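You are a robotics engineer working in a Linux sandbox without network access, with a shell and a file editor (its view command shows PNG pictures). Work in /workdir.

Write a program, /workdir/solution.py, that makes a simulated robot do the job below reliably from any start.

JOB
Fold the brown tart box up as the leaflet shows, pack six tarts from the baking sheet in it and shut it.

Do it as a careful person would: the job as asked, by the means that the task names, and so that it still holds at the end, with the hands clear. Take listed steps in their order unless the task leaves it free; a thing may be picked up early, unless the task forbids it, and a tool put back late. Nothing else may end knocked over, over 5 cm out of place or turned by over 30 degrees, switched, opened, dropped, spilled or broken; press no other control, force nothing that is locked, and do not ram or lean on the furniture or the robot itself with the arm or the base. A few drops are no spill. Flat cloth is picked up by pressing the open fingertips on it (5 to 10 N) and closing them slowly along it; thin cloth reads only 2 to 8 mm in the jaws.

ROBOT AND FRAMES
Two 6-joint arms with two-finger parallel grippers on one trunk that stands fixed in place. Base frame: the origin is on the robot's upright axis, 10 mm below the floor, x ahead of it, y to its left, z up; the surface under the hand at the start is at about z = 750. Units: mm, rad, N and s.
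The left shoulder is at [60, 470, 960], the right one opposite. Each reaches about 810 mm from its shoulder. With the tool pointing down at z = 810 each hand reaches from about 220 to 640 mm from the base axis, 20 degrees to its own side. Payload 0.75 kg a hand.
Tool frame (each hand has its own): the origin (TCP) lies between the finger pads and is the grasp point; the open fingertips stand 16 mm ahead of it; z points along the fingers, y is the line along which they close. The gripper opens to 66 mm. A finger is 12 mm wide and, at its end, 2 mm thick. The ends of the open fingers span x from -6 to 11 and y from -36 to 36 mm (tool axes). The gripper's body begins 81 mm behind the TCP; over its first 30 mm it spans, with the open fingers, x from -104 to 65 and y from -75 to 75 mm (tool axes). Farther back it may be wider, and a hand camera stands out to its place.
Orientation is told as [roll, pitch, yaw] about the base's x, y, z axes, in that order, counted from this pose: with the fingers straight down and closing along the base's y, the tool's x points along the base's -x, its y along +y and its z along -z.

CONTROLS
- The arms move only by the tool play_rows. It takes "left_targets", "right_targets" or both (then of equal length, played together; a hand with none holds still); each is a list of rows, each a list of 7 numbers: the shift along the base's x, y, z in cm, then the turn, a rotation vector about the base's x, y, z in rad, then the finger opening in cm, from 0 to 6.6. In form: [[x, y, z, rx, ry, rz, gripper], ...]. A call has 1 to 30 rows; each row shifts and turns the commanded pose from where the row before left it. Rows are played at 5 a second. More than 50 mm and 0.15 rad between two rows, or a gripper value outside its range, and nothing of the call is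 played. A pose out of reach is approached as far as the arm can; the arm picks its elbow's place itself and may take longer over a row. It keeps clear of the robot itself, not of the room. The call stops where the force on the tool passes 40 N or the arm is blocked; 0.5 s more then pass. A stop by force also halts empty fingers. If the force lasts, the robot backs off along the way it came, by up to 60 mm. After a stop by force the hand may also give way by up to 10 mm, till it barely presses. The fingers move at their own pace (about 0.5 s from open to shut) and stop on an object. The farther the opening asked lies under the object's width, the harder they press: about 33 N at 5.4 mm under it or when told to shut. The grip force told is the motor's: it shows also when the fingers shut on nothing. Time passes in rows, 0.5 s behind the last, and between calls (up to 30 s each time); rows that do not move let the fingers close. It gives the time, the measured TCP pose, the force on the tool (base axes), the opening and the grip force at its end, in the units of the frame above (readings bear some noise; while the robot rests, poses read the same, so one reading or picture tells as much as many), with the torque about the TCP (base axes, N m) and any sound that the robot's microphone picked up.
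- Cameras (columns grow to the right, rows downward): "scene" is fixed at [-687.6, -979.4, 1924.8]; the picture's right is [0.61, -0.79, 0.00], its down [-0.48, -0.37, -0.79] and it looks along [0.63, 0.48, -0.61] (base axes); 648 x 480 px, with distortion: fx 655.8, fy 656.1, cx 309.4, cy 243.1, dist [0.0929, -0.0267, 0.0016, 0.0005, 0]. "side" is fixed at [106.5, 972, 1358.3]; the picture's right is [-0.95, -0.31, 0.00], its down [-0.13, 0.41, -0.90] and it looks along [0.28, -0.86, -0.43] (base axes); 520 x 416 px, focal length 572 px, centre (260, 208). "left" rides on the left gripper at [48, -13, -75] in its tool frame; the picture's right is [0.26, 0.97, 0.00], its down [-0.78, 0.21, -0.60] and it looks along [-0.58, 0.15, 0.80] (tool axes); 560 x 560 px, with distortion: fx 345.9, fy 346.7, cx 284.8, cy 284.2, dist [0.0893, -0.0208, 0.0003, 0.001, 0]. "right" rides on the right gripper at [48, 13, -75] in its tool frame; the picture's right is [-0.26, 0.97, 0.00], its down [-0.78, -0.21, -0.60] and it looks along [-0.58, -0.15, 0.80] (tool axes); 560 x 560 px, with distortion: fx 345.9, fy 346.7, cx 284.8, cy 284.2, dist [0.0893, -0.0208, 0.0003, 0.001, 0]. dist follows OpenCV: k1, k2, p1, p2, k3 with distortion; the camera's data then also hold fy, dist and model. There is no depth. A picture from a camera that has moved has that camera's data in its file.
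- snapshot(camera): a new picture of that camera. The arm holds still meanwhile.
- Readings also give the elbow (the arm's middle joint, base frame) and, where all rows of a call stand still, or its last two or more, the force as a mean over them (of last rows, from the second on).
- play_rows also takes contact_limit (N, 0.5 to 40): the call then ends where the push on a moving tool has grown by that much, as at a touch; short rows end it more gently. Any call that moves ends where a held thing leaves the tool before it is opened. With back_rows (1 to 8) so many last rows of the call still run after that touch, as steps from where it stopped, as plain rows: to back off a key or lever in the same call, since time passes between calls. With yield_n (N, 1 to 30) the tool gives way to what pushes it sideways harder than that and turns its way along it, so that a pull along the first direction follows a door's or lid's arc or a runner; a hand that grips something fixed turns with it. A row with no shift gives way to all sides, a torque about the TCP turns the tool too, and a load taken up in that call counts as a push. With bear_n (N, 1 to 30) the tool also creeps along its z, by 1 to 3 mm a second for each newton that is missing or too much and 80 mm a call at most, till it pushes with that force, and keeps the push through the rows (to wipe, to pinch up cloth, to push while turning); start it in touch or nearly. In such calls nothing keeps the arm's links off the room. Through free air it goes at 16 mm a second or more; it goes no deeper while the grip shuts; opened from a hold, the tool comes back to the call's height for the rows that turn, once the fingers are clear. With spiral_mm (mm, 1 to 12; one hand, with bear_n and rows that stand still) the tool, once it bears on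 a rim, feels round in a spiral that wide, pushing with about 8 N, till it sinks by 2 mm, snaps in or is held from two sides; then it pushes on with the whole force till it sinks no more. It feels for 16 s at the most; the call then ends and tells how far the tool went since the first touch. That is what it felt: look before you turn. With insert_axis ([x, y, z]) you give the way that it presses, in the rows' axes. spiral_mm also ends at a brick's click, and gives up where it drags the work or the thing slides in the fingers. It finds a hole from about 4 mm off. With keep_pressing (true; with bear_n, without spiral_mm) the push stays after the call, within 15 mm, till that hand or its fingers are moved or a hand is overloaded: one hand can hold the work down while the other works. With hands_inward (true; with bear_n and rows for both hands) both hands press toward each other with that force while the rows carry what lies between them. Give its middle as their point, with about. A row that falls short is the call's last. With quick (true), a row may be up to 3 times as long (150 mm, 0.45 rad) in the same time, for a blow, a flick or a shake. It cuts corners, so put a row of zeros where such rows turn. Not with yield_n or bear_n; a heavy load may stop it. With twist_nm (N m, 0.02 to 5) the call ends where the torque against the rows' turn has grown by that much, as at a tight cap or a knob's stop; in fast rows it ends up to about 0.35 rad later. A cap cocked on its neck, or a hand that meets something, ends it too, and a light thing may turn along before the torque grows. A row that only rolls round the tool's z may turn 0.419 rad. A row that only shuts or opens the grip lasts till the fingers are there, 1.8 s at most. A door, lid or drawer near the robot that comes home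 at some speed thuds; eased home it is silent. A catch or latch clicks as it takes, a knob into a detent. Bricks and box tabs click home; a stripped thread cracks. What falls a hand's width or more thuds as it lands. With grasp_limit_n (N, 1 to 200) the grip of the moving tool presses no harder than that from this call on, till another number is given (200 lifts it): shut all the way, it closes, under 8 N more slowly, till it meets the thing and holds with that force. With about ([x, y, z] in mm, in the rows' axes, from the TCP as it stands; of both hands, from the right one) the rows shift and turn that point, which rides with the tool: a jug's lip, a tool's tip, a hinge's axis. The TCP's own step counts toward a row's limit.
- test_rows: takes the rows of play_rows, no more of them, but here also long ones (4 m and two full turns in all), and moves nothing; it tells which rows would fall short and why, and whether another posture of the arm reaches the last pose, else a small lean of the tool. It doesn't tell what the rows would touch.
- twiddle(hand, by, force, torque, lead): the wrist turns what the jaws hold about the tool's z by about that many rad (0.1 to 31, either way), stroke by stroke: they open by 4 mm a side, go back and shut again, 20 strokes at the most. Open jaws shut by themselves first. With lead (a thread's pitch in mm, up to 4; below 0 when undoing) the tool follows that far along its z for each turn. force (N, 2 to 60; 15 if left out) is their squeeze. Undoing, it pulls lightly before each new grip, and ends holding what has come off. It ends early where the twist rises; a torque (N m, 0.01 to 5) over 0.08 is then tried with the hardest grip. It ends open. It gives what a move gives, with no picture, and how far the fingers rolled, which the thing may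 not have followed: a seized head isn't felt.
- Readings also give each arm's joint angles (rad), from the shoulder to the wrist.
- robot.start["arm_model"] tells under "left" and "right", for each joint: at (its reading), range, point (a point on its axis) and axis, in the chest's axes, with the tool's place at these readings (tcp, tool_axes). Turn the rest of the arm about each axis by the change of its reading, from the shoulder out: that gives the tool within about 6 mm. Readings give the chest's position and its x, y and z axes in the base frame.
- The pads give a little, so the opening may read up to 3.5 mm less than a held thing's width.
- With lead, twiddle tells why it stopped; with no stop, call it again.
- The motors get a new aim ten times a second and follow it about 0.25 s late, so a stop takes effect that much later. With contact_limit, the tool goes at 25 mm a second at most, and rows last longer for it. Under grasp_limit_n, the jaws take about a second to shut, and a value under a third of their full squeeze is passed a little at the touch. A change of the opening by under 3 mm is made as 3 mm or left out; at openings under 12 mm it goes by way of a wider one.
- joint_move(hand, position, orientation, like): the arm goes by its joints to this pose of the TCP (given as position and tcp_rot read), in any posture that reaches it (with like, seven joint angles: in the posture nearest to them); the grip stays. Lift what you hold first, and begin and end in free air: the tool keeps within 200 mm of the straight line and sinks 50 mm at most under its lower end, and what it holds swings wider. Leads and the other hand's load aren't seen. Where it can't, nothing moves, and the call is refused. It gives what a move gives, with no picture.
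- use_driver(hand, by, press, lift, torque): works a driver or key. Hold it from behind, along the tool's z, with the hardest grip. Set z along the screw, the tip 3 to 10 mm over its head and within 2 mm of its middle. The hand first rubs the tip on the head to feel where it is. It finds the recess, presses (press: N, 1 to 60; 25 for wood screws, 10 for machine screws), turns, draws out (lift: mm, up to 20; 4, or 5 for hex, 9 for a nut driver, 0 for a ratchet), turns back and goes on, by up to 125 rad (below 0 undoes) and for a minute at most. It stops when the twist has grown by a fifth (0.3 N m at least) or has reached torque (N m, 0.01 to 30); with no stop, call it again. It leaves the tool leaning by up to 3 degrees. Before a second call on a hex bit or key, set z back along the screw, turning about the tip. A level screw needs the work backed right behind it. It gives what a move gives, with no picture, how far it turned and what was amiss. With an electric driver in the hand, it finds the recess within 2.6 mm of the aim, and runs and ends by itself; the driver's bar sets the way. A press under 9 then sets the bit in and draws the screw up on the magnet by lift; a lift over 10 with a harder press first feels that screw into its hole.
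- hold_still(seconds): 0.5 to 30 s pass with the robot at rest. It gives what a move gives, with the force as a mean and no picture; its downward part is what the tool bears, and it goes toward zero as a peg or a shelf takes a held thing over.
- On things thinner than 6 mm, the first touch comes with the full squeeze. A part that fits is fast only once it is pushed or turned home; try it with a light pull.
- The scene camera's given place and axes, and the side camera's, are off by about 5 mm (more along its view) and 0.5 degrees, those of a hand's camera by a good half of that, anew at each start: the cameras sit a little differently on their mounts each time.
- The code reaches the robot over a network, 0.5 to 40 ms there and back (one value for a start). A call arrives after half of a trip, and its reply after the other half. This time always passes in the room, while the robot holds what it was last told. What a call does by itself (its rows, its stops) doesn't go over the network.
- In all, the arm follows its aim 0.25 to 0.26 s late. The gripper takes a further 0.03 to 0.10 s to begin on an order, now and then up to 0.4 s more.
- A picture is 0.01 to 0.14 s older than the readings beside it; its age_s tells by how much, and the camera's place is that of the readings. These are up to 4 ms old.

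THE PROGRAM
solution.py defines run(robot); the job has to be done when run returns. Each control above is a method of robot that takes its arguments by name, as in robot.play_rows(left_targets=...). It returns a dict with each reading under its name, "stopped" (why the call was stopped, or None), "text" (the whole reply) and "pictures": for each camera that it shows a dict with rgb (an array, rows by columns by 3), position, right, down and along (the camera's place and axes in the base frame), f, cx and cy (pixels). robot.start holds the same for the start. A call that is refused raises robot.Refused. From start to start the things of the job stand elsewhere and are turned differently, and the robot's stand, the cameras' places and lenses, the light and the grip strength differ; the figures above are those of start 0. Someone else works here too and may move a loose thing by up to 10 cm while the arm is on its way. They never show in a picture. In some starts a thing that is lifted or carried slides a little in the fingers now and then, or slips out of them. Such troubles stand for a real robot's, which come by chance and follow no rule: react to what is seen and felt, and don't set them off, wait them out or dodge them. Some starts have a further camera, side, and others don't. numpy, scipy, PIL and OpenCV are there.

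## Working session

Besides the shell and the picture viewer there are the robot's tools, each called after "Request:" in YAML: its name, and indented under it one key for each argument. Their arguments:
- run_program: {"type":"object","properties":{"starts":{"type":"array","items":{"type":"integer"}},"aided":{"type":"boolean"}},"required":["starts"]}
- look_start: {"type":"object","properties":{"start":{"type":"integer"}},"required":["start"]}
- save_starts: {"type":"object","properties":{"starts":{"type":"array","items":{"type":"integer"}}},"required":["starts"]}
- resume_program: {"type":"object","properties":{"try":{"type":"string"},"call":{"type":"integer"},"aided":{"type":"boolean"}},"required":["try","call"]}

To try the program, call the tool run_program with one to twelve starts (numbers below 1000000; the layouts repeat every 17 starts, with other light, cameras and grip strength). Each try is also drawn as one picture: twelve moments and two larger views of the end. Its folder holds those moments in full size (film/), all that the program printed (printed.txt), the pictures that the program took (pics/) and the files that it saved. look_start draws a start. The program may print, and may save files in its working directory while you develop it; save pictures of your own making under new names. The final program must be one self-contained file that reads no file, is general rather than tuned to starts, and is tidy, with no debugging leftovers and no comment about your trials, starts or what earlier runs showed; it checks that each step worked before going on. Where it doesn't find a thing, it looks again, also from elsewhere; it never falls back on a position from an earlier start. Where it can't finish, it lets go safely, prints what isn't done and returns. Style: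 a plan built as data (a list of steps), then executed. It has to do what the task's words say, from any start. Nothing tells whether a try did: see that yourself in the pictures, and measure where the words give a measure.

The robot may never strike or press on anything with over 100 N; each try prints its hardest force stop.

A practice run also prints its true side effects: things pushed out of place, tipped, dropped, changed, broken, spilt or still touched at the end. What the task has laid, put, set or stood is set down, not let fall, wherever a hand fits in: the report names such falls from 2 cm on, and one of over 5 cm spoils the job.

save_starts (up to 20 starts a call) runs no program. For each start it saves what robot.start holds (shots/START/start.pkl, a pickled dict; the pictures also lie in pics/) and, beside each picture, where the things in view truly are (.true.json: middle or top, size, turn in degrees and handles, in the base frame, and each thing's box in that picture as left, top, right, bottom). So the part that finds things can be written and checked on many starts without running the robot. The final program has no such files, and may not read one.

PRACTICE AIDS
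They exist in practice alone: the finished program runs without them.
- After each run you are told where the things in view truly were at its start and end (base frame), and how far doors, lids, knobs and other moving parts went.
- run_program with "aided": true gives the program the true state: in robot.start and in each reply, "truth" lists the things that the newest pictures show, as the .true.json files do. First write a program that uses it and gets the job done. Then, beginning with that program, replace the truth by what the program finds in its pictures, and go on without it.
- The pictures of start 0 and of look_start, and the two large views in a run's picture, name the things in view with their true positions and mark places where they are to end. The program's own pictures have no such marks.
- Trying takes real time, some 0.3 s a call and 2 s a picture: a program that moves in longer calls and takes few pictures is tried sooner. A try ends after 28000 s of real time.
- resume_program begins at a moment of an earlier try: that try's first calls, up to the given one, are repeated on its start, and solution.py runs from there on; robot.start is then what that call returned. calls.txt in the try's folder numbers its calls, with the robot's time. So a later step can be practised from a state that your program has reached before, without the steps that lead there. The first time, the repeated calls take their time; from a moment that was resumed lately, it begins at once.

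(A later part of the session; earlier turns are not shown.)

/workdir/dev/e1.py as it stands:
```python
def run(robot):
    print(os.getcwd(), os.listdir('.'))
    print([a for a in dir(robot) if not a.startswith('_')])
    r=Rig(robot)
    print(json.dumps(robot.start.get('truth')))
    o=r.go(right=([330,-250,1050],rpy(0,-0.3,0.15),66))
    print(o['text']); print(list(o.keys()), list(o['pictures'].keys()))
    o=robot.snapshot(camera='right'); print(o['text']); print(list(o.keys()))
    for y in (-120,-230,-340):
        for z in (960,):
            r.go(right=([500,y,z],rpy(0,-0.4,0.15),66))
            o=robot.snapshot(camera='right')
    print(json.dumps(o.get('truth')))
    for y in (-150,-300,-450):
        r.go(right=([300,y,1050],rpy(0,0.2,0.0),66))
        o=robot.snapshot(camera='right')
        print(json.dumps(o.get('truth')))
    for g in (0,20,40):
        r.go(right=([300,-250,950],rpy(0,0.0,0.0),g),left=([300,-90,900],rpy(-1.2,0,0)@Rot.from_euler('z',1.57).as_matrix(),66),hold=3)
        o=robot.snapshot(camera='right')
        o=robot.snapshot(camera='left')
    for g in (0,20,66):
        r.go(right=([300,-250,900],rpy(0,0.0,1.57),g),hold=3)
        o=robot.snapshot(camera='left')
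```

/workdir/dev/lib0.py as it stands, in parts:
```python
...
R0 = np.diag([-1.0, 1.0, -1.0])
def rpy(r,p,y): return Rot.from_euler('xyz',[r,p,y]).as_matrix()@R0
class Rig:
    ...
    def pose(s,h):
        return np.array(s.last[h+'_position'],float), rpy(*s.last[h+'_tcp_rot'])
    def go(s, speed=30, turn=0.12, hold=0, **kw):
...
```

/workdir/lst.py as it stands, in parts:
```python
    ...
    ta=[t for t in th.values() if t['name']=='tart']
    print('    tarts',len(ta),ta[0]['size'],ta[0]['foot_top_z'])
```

View /workdir/pics/a.jpg

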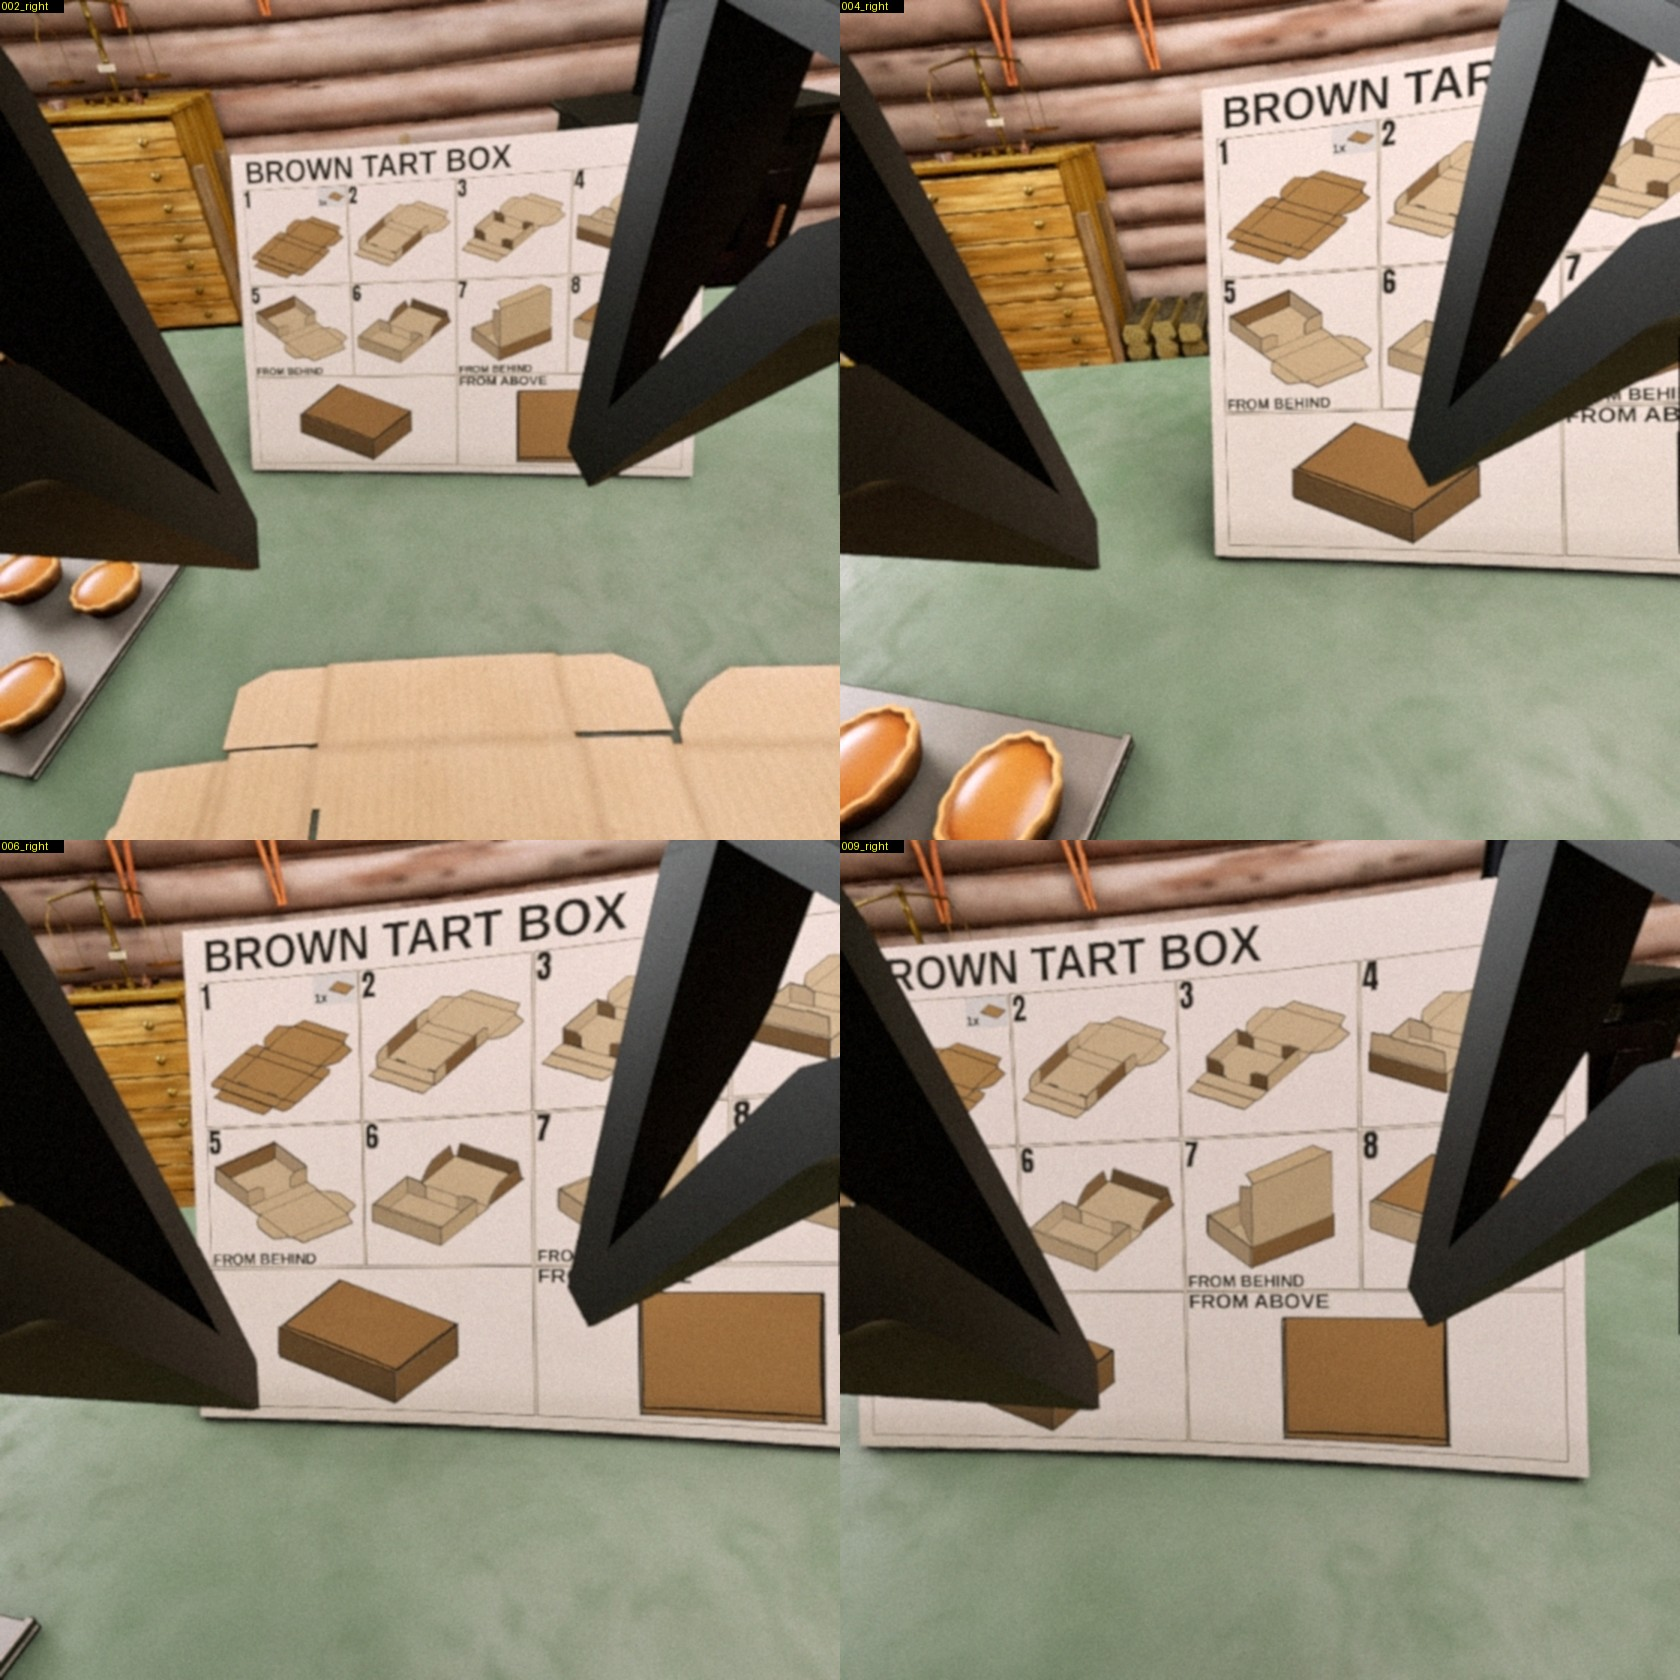

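View /workdir/pics/b.jpg

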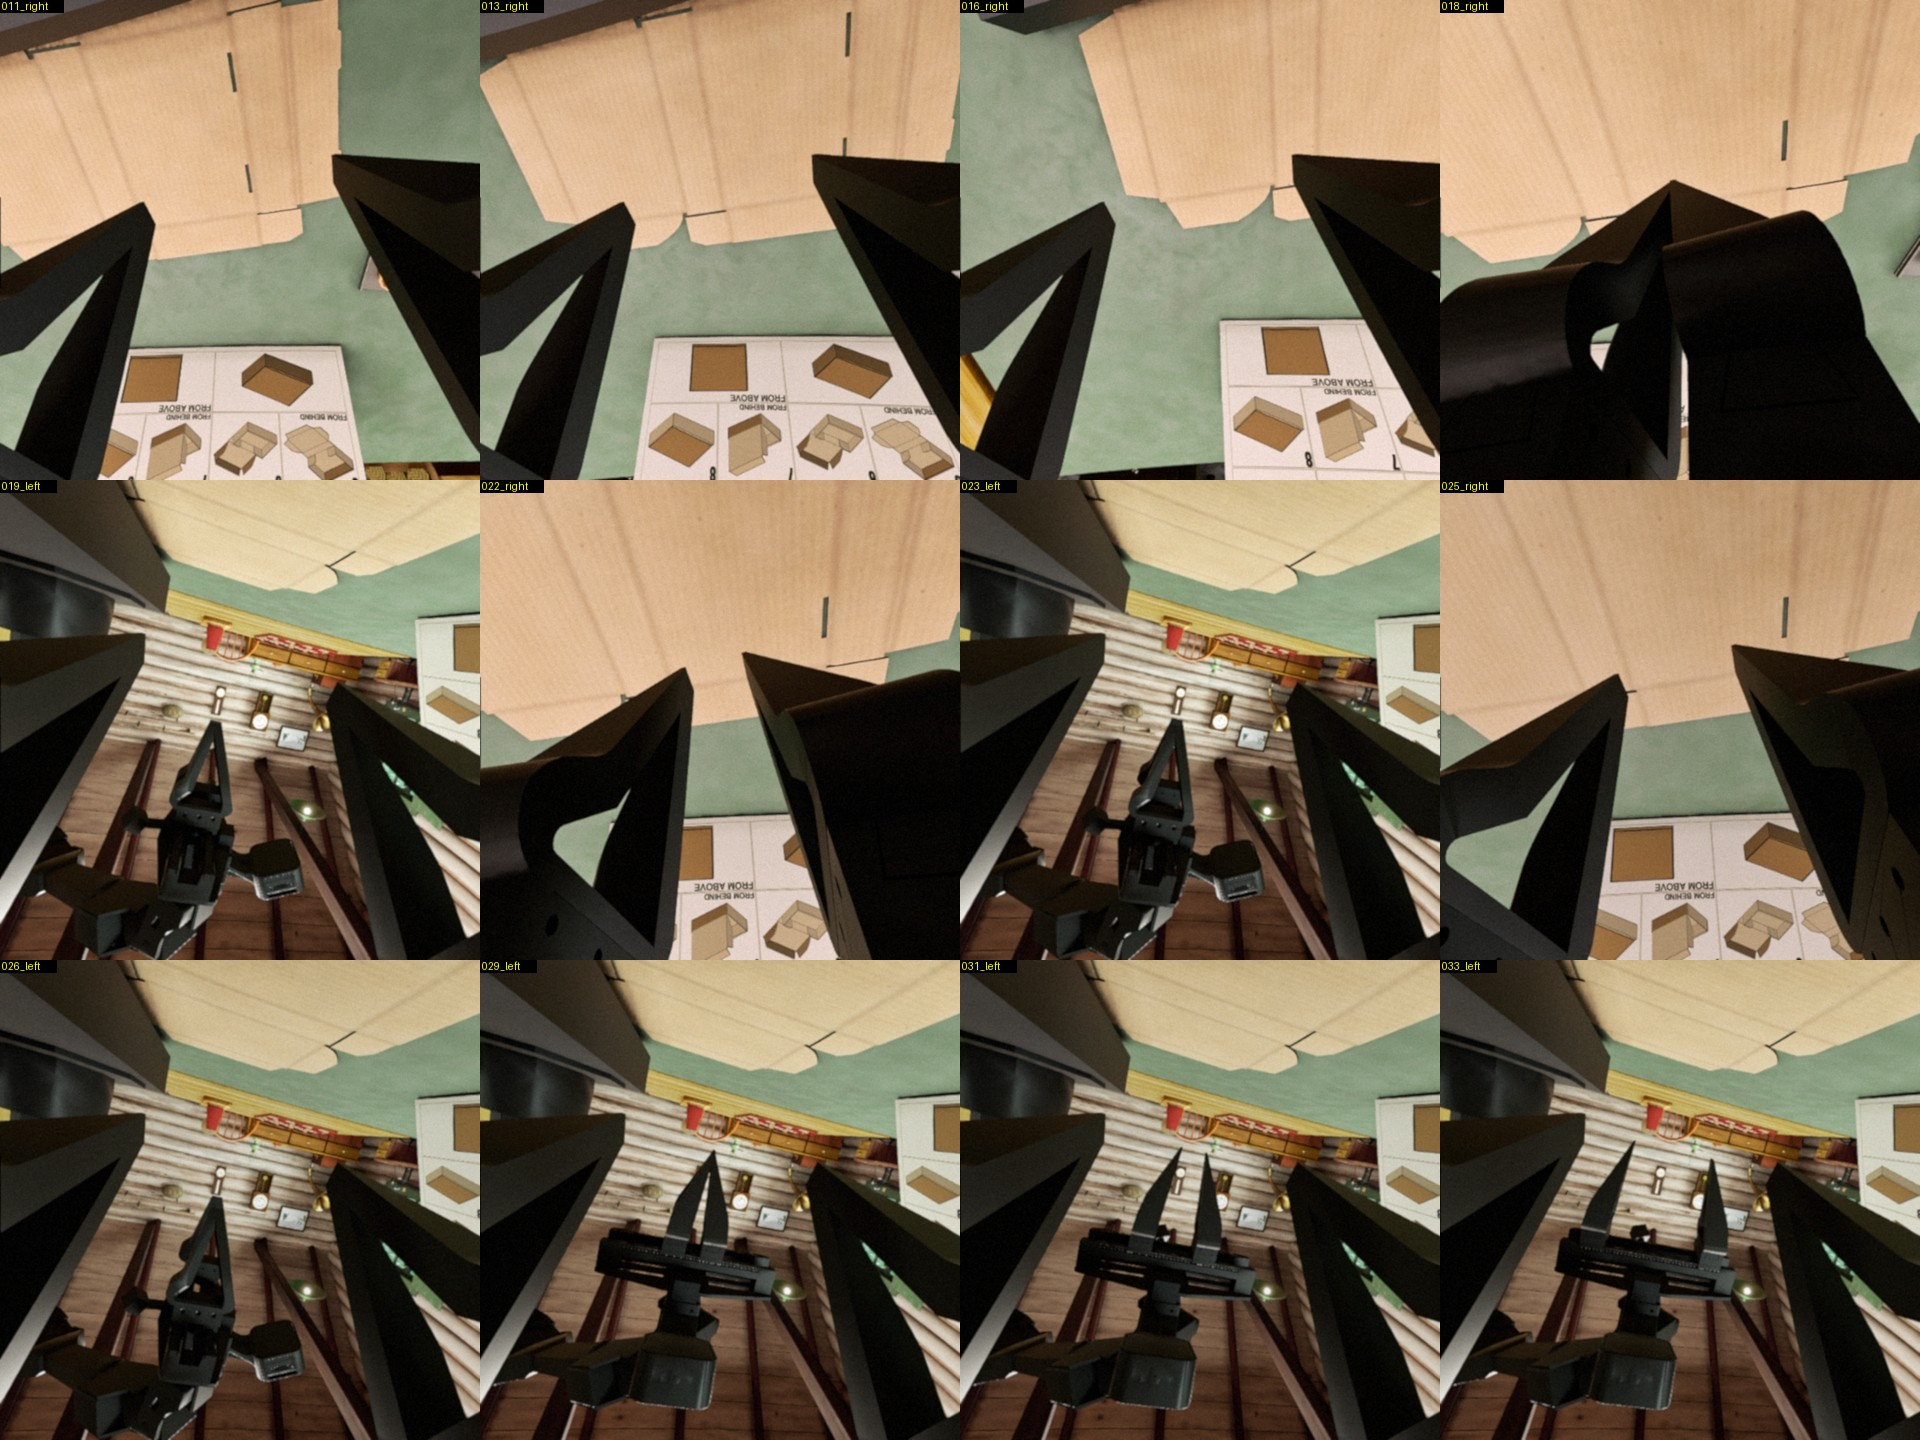

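```bash
cd /workdir && cat > dev/cam.py <<'E'
import numpy as np, cv2, json, pickle, glob
from PIL import Image
def load(f):
    c=json.load(open(f[:-4]+'.json')); c['rgb']=np.array(Image.open(f).convert('RGB')); return c
def proj(c,P):
    R=np.array([c['right'],c['down'],c['along']]); q=(np.asarray(P,float)-c['position'])@R.T
    z=np.maximum(q[...,2],1e-3); x=q[...,0]/z; y=q[...,1]/z
    k1,k2,p1,p2,k3=c.get('dist',[0]*5); r2=np.minimum(x*x+y*y,2.0); k=1+k1*r2+k2*r2**2+k3*r2**3
    return np.stack([c['f']*(x*k+2*p1*x*y+p2*(r2+2*x*x))+c['cx'],c.get('fy',c['f'])*(y*k+p1*(r2+2*y*y)+2*p2*x*y)+c['cy']],-1)
def truth(s):
    th={}
    for f in glob.glob(f'/workdir/shots/{s}/pics/*.true.json'):
        for t in json.load(open(f))['things']: th[(t['name'],tuple(t.get('centre',t.get('top'))))]=t
    return list(th.values())
E
cat > dev/top.py <<'E'
from cam import *
tiles=[]
for s in range(17):
    d=pickle.load(open(f'/workdir/shots/{s}/start.pkl','rb'))
    b=[t for t in truth(s) if t['name']=='brown tart box'][0]
    z=b['foot_top_z'][0]
    Y,X=np.meshgrid(np.arange(600,-800,-3.),np.arange(850,0,-3.))
    P=np.stack([X,Y,X*0+z],-1)
    c=d['pictures']['scene']
    if c['position'][0]<0: c=d['pictures']['side']
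    uv=proj(c,P).astype(np.float32)
    im=cv2.remap(c['rgb'],uv[...,0],uv[...,1],cv2.INTER_LINEAR)
    for y in (470,-470):
        cv2.circle(im,(int((600-y)/3),int((850-60)/3)),200,(255,0,0),1); cv2.circle(im,(int((600-y)/3),int((850-60)/3)),243,(0,0,255),1)
    cv2.line(im,(0,int((850-170)/3)),(500,int((850-170)/3)),(255,255,0),1)
    cv2.putText(im,str(s),(5,20),0,0.7,(255,255,255),2)
    tiles.append(im)
    print(s,d['pictures']['side']['position'],d['pictures']['right']['f'],d['pictures']['left']['f'],d['pictures']['scene']['f'],d['chest position'])
tiles+= [tiles[0]*0]*3
Image.fromarray(np.vstack([np.hstack(tiles[i:i+4]) for i in range(0,20,4)])).save('/workdir/pics/a.jpg',quality=90)
E
cd dev && python3 top.py
```

```text
0 [ 106.5  972.  1358.3] 345.9 345.9 655.8 [-0.0, 0.0, 959.9]
1 [-247.7  502.8 1164. ] 345.9 345.9 455.2 [0.1, -0.1, 960.0]
2 [   24.1 -1086.7  1083.3] 345.9 345.9 655.8 [0.0, 0.1, 959.9]
3 [ 129.3  746.9 1172.1] 345.9 345.9 539.8 [-0.0, 0.0, 960.0]
4 [  -76.3 -1312.9  1289.4] 345.9 345.9 655.8 [0.2, 0.1, 959.9]
5 [ 156.5  813.6 1077.4] 345.9 345.9 399.2 [-0.2, -0.0, 960.1]
6 [-345.4  460.1 1193.1] 345.9 345.9 425.0 [0.1, -0.0, 959.9]
7 [   6.6 -918.8 1258.4] 345.9 345.9 540.3 [0.1, 0.0, 960.0]
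8 [ 132.1  609.1 1114.4] 345.9 345.9 469.0 [-0.1, -0.2, 960.1]
9 [-247.7  456.5 1172.6] 345.9 345.9 423.5 [-0.1, -0.0, 959.9]
10 [  58.8  814.3 1183.6] 345.9 345.9 427.9 [0.1, 0.0, 960.0]
11 [ -305.9 -1634.1  1224.1] 345.9 345.9 490.1 [0.0, -0.2, 960.0]
12 [ 247.3 -920.7 1122.5] 345.9 345.9 599.2 [0.2, 0.1, 959.9]
13 [  -29.  -1226.6  1206.6] 345.9 345.9 408.0 [-0.0, 0.0, 959.9]
14 [ 102.6 -906.7 1108.2] 345.9 345.9 655.8 [0.0, -0.0, 959.9]
15 [ 373.  -902.4 1201.6] 345.9 345.9 655.8 [-0.0, 0.0, 960.0]
16 [ -104.9 -1224.6  1441.2] 345.9 345.9 428.8 [-0.1, 0.0, 959.9]
```

View /workdir/pics/a.jpg

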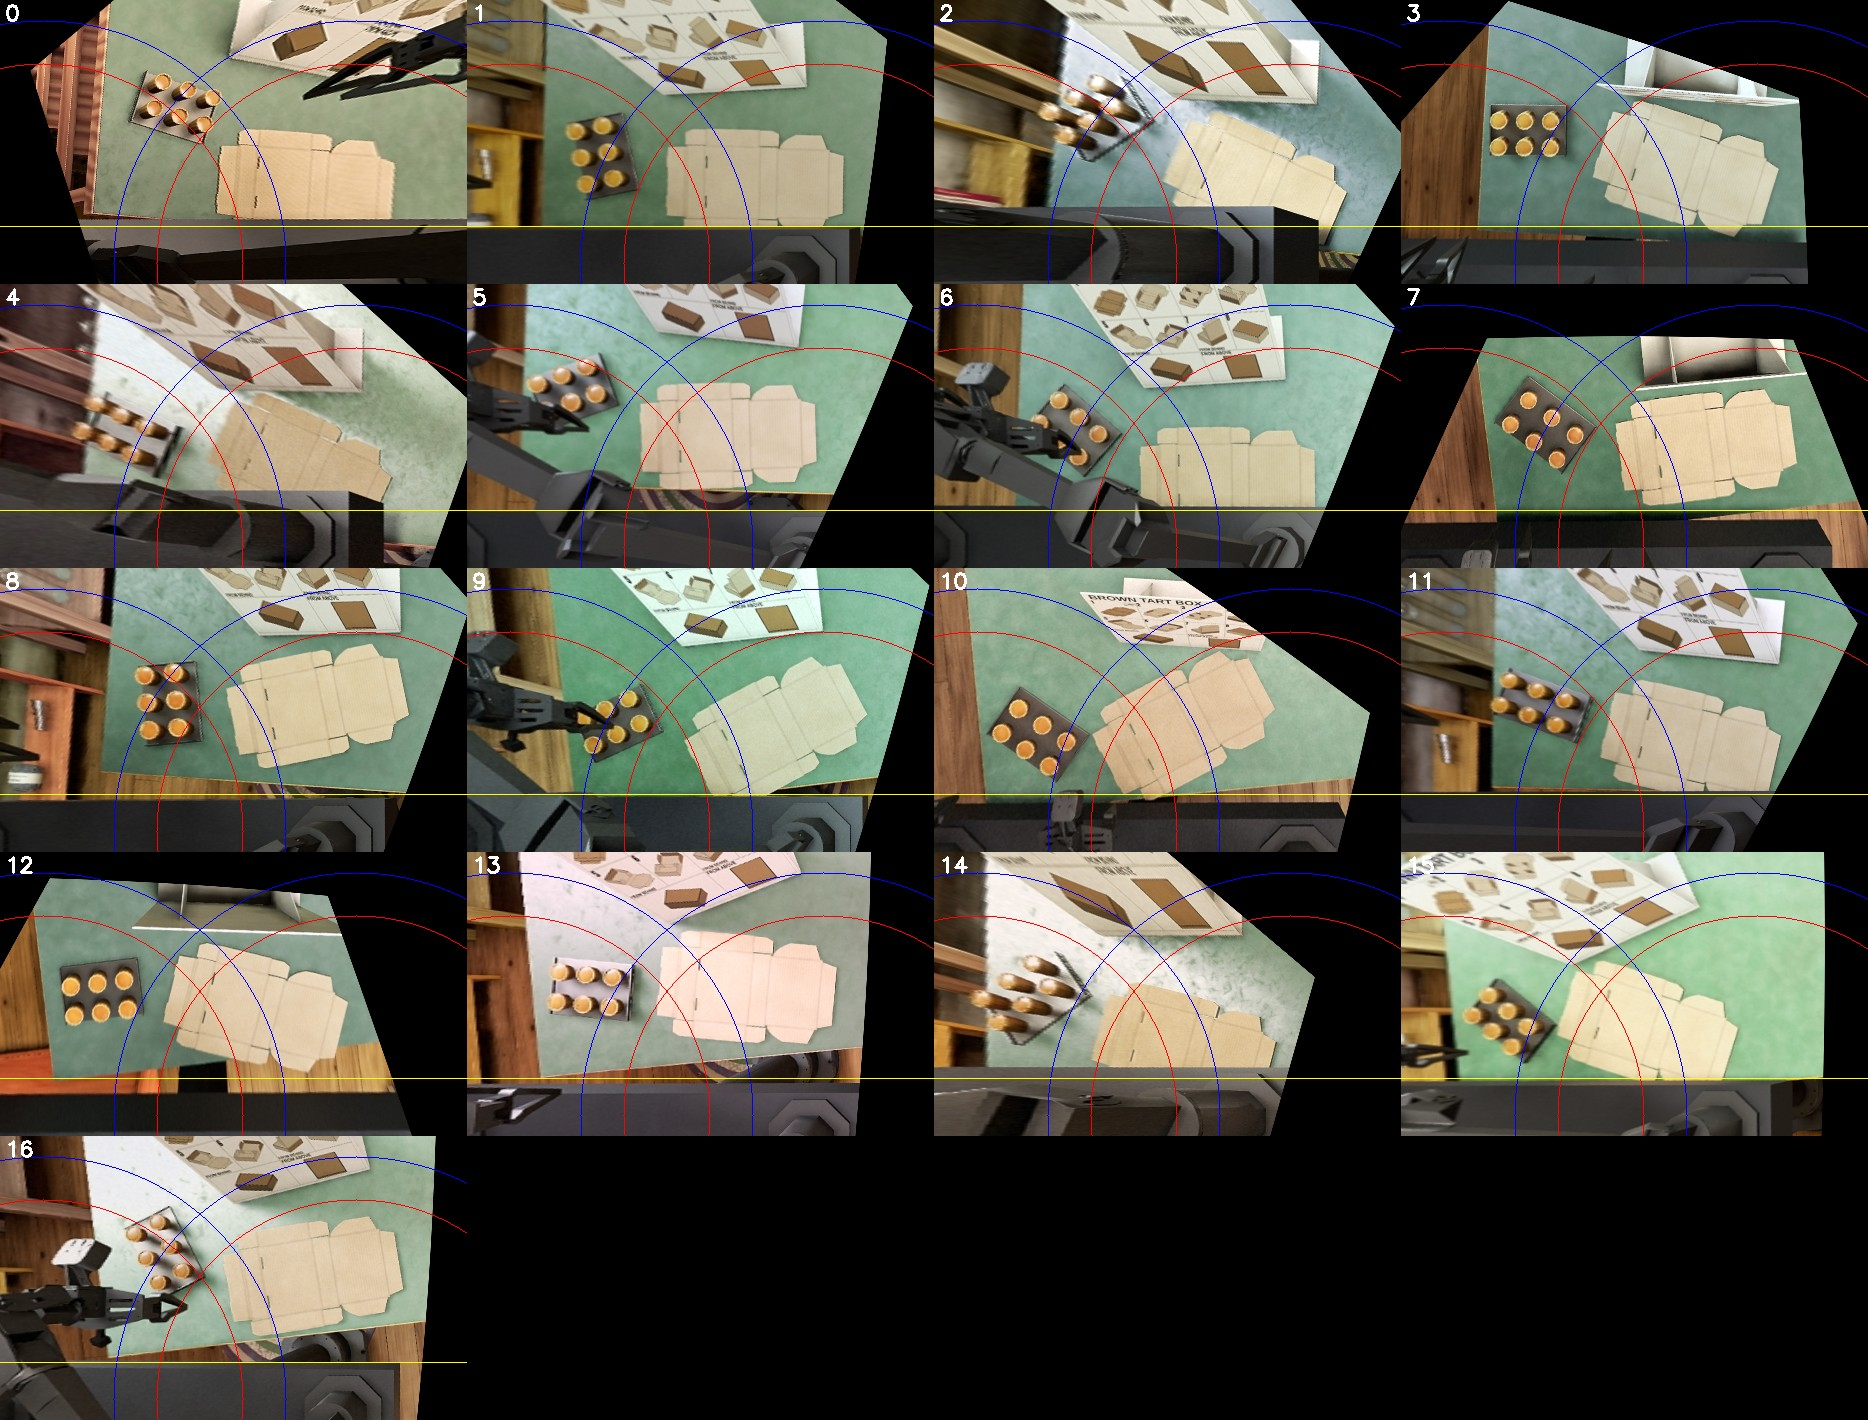

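```bash
cd /workdir && cat > dev/kin.py <<'E'
import numpy as np
from scipy.spatial.transform import Rotation as Rot
import pickle
np.set_printoptions(precision=4, suppress=True, linewidth=200)
for s in (0,5,9):
  d=pickle.load(open(f'/workdir/shots/{s}/start.pkl','rb'))
  for h in ('left','right'):
    m=d['arm_model'][h]
    P=np.array(m['point']+[m['tcp']]); A=np.array(m['axis']+m['tool_axes'])
    for j in (0,1,3,4,5,6):
        R=Rot.from_rotvec(-m['at'][j]*A[j]/np.linalg.norm(A[j])).as_matrix()
        P[j+1:]=(P[j+1:]-P[j])@R.T+P[j]; A[j+1:]=A[j+1:]@R.T
    print(s,h,P.round(1).tolist(),A.round(3).tolist())
E
python3 dev/kin.py
```

```text
0 left [[60.0, 470.0, -48.0], [60.0, 470.0, 0.0], [60.0, 470.0, 0.0], [119.5, 470.0, 300.0], [119.5, 469.9, 500.0], [119.5, 470.0, 600.0], [119.5, 470.0, 704.8], [119.4, 470.0, 799.8]] [[0.0, 0.0, -1.0], [-0.0, 1.0, 0.0], [0.0, 0.0, 0.0], [-0.0, 1.0, 0.0], [0.0, -0.0, -1.0], [-0.0, 1.0, -0.0], [0.0, -0.0, -1.0], [1.0, -0.001, 0.001], [0.001, 1.0, -0.0], [-0.001, 0.0, 1.0]]
0 right [[60.0, -470.0, -48.1], [60.0, -470.0, -0.0], [60.0, -470.0, -0.0], [119.5, -470.0, 300.0], [119.5, -470.0, 500.0], [119.6, -470.0, 600.1], [119.6, -470.0, 704.8], [119.5, -470.0, 799.8]] [[0.0, 0.0, 1.0], [0.0, 1.0, 0.0], [0.0, 0.0, 0.0], [0.0, 1.0, 0.0], [0.0, 0.0, 1.0], [0.0, 1.0, 0.0], [0.0, -0.0, 1.0], [1.0, 0.001, 0.001], [-0.001, 1.0, 0.0], [-0.001, -0.0, 1.0]]
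5 left [[60.0, 470.0, -48.0], [60.0, 470.0, 0.0], [60.0, 470.0, 0.0], [119.6, 470.0, 300.0], [119.6, 470.0, 500.0], [119.6, 470.0, 599.9], [119.6, 470.0, 704.8], [119.6, 470.0, 799.7]] [[0.0, 0.0, -1.0], [0.0, 1.0, 0.0], [0.0, 0.0, 0.0], [0.0, 1.0, -0.0], [-0.0, 0.0, -1.0], [0.0, 1.0, -0.0], [-0.0, 0.0, -1.0], [1.0, -0.001, 0.001], [0.001, 1.0, 0.0], [-0.001, -0.0, 1.0]]
5 right [[60.0, -470.0, -48.1], [60.0, -470.0, 0.0], [60.0, -470.0, 0.0], [119.5, -470.0, 300.0], [119.6, -470.0, 500.0], [119.6, -470.0, 600.0], [119.6, -469.9, 704.7], [119.4, -470.0, 799.7]] [[0.0, 0.0, 1.0], [0.0, 1.0, 0.0], [0.0, 0.0, 0.0], [0.0, 1.0, -0.0], [0.0, 0.0, 1.0], [0.0, 1.0, 0.0], [0.0, 0.0, 1.0], [1.0, 0.001, 0.001], [-0.001, 1.0, 0.0], [-0.001, -0.0, 1.0]]
9 left [[60.0, 470.0, -48.1], [60.0, 470.0, -0.0], [60.0, 470.0, -0.0], [119.5, 470.0, 300.0], [119.5, 470.0, 500.0], [119.5, 470.0, 600.1], [119.5, 469.9, 704.9], [119.3, 469.9, 799.8]] [[0.0, 0.0, -1.0], [-0.0, 1.0, 0.0], [0.0, 0.0, 0.0], [-0.0, 1.0, -0.0], [-0.0, 0.0, -1.0], [-0.0, 1.0, 0.0], [0.0, 0.0, -1.0], [1.0, -0.001, 0.001], [0.001, 1.0, 0.0], [-0.001, -0.0, 1.0]]
9 right [[60.0, -470.0, -48.0], [60.0, -470.0, 0.0], [60.0, -470.0, 0.0], [119.5, -470.0, 299.9], [119.5, -470.0, 500.0], [119.5, -470.0, 600.0], [119.5, -470.0, 704.7], [119.3, -470.0, 799.7]] [[0.0, 0.0, 1.0], [-0.0, 1.0, 0.0], [0.0, 0.0, 0.0], [-0.0, 1.0, 0.0], [0.0, -0.0, 1.0], [-0.0, 1.0, 0.0], [0.0, -0.0, 1.0], [1.0, 0.001, 0.001], [-0.001, 1.0, -0.0], [-0.001, -0.0, 1.0]]
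```

```bash
cd /workdir && cat > dev/lib1.py <<'E'
import cv2
SIDE={'left':-1.0,'right':1.0}
SHOULDER={'left':np.array([60.,470,960]),'right':np.array([60.,-470,960])}
LIM=np.array([[-3.054,3.054],[-1.815,1.2217],[0.035,3.106],[-3.054,3.054],[-1.8326,2.199],[-3.054,3.054]])
def rx(a): c,s=np.cos(a),np.sin(a); return np.array([[1,0,0],[0,c,-s],[0,s,c]])
def ry(a): c,s=np.cos(a),np.sin(a); return np.array([[c,0,s],[0,1,0],[-s,0,c]])
def rz(a): c,s=np.cos(a),np.sin(a); return np.array([[c,-s,0],[s,c,0],[0,0,1]])
def fk(h,q):
    s=SIDE[h]; A=rz(s*q[0])@ry(q[1]); B=A@ry(q[2]); R=B@rz(s*q[3])@ry(q[4])@rz(s*q[5])
    return SHOULDER[h]+A@[59.55,0,300]+300*B[:,2]+199.8*R[:,2],R
def ik(h,p,R):
    s=SIDE[h]; w=np.asarray(p)-199.8*R[:,2]-SHOULDER[h]
    q1=np.arctan2(w[1],w[0]); r=np.hypot(w[0],w[1]); d=np.hypot(r,w[2]); a=np.hypot(59.55,300); b0=np.arctan2(59.55,300)
    c=(d*d-a*a-300**2)/(2*a*300)
    if abs(c)>1: return None
    e=np.arccos(c); q2=np.arctan2(r,w[2])-np.arctan2(300*np.sin(e),a+300*np.cos(e))-b0; q3=e+b0
    M=(rz(q1)@ry(q2+q3)).T@R
    return np.array([s*q1,q2,q3,s*np.arctan2(M[1,2],M[0,2]),np.arccos(np.clip(M[2,2],-1,1)),s*np.arctan2(M[2,1],-M[2,0])])
class Logger:
    def __init__(s,robot):
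        s._r=robot; s.start=robot.start; s.Refused=robot.Refused; s._f=open('log.pkl','wb'); s.n=0; s._put('start',{},robot.start)
    def _put(s,name,kw,o):
        e={k:v for k,v in o.items() if k!='pictures'}
        e['pictures']={c:{**p,'rgb':cv2.imencode('.png',p['rgb'])[1]} for c,p in o.get('pictures',{}).items()}
        pickle.dump((name,kw,e),s._f); s._f.flush()
    def __getattr__(s,name):
        def f(**kw):
            s.n+=1
            o=getattr(s._r,name)(**kw); s._put(name,kw,o); return o
        return f
E
cat > dev/e2.py <<'E'
def run(robot):
    robot=Logger(robot); r=Rig(robot)
    b=[t for t in robot.start['truth'] if t['name']=='brown tart box'][0]
    C=np.array(b['centre']); Y=rz(np.radians(b['yaw']-180))
    rng=np.random.default_rng(int(C[0]))
    r.go(left=([300,350,1050],rpy(0,0,0),66))
    for h,N in (('right',36),('left',20)):
        n=0
        while n<N:
            T=C+Y@[rng.uniform(-130,130),rng.uniform(-280,170),0]
            tilt=rng.uniform(0,1.0); az=rng.uniform(-np.pi,np.pi); yaw=rng.uniform(-2.5,2.5)
            R=Rot.from_rotvec(tilt*np.array([np.cos(az),np.sin(az),0])).as_matrix()@rz(yaw)@R0
            v=R@[-0.35,0,0.93]
            if v[2]>-0.72: continue
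            cam=T-v*rng.uniform(190,400); p=cam-R@[48,0,-75]
            if p[2]<C[2]+50 or p[0]<260: continue
            w=p-150*R[:,2]
            if max(w[0],p[0])>C[0]+130 or w[0]<260: continue
            q=ik(h,p,R)
            if q is None or q[2]<0.6 or q[4]<0.4 or (q<LIM[:,0]+0.3).any() or (q>LIM[:,1]-0.15).any() or abs(q[3])>1.6: continue
            q0=ik(h,*r.cmd[h][:2])
            if abs(q0[5]-q[5])>1.5 or abs(q0[3]-q[3])>1.5: continue
            r.go(**{h:(p,R,66)},speed=45,turn=0.14,hold=2)
            robot.snapshot(camera=h); n+=1
        if h=='right':
            c=r.cmd[h]; r.go(right=([350,-350,1100],c[1],66)); r.go(right=([300,-600,1100],rpy(0,0,0),66))
            robot.snapshot(camera='scene'); robot.snapshot(camera='side')
E
cat dev/lib0.py dev/lib1.py dev/e2.py > solution.py
```

```text
(no output)
```

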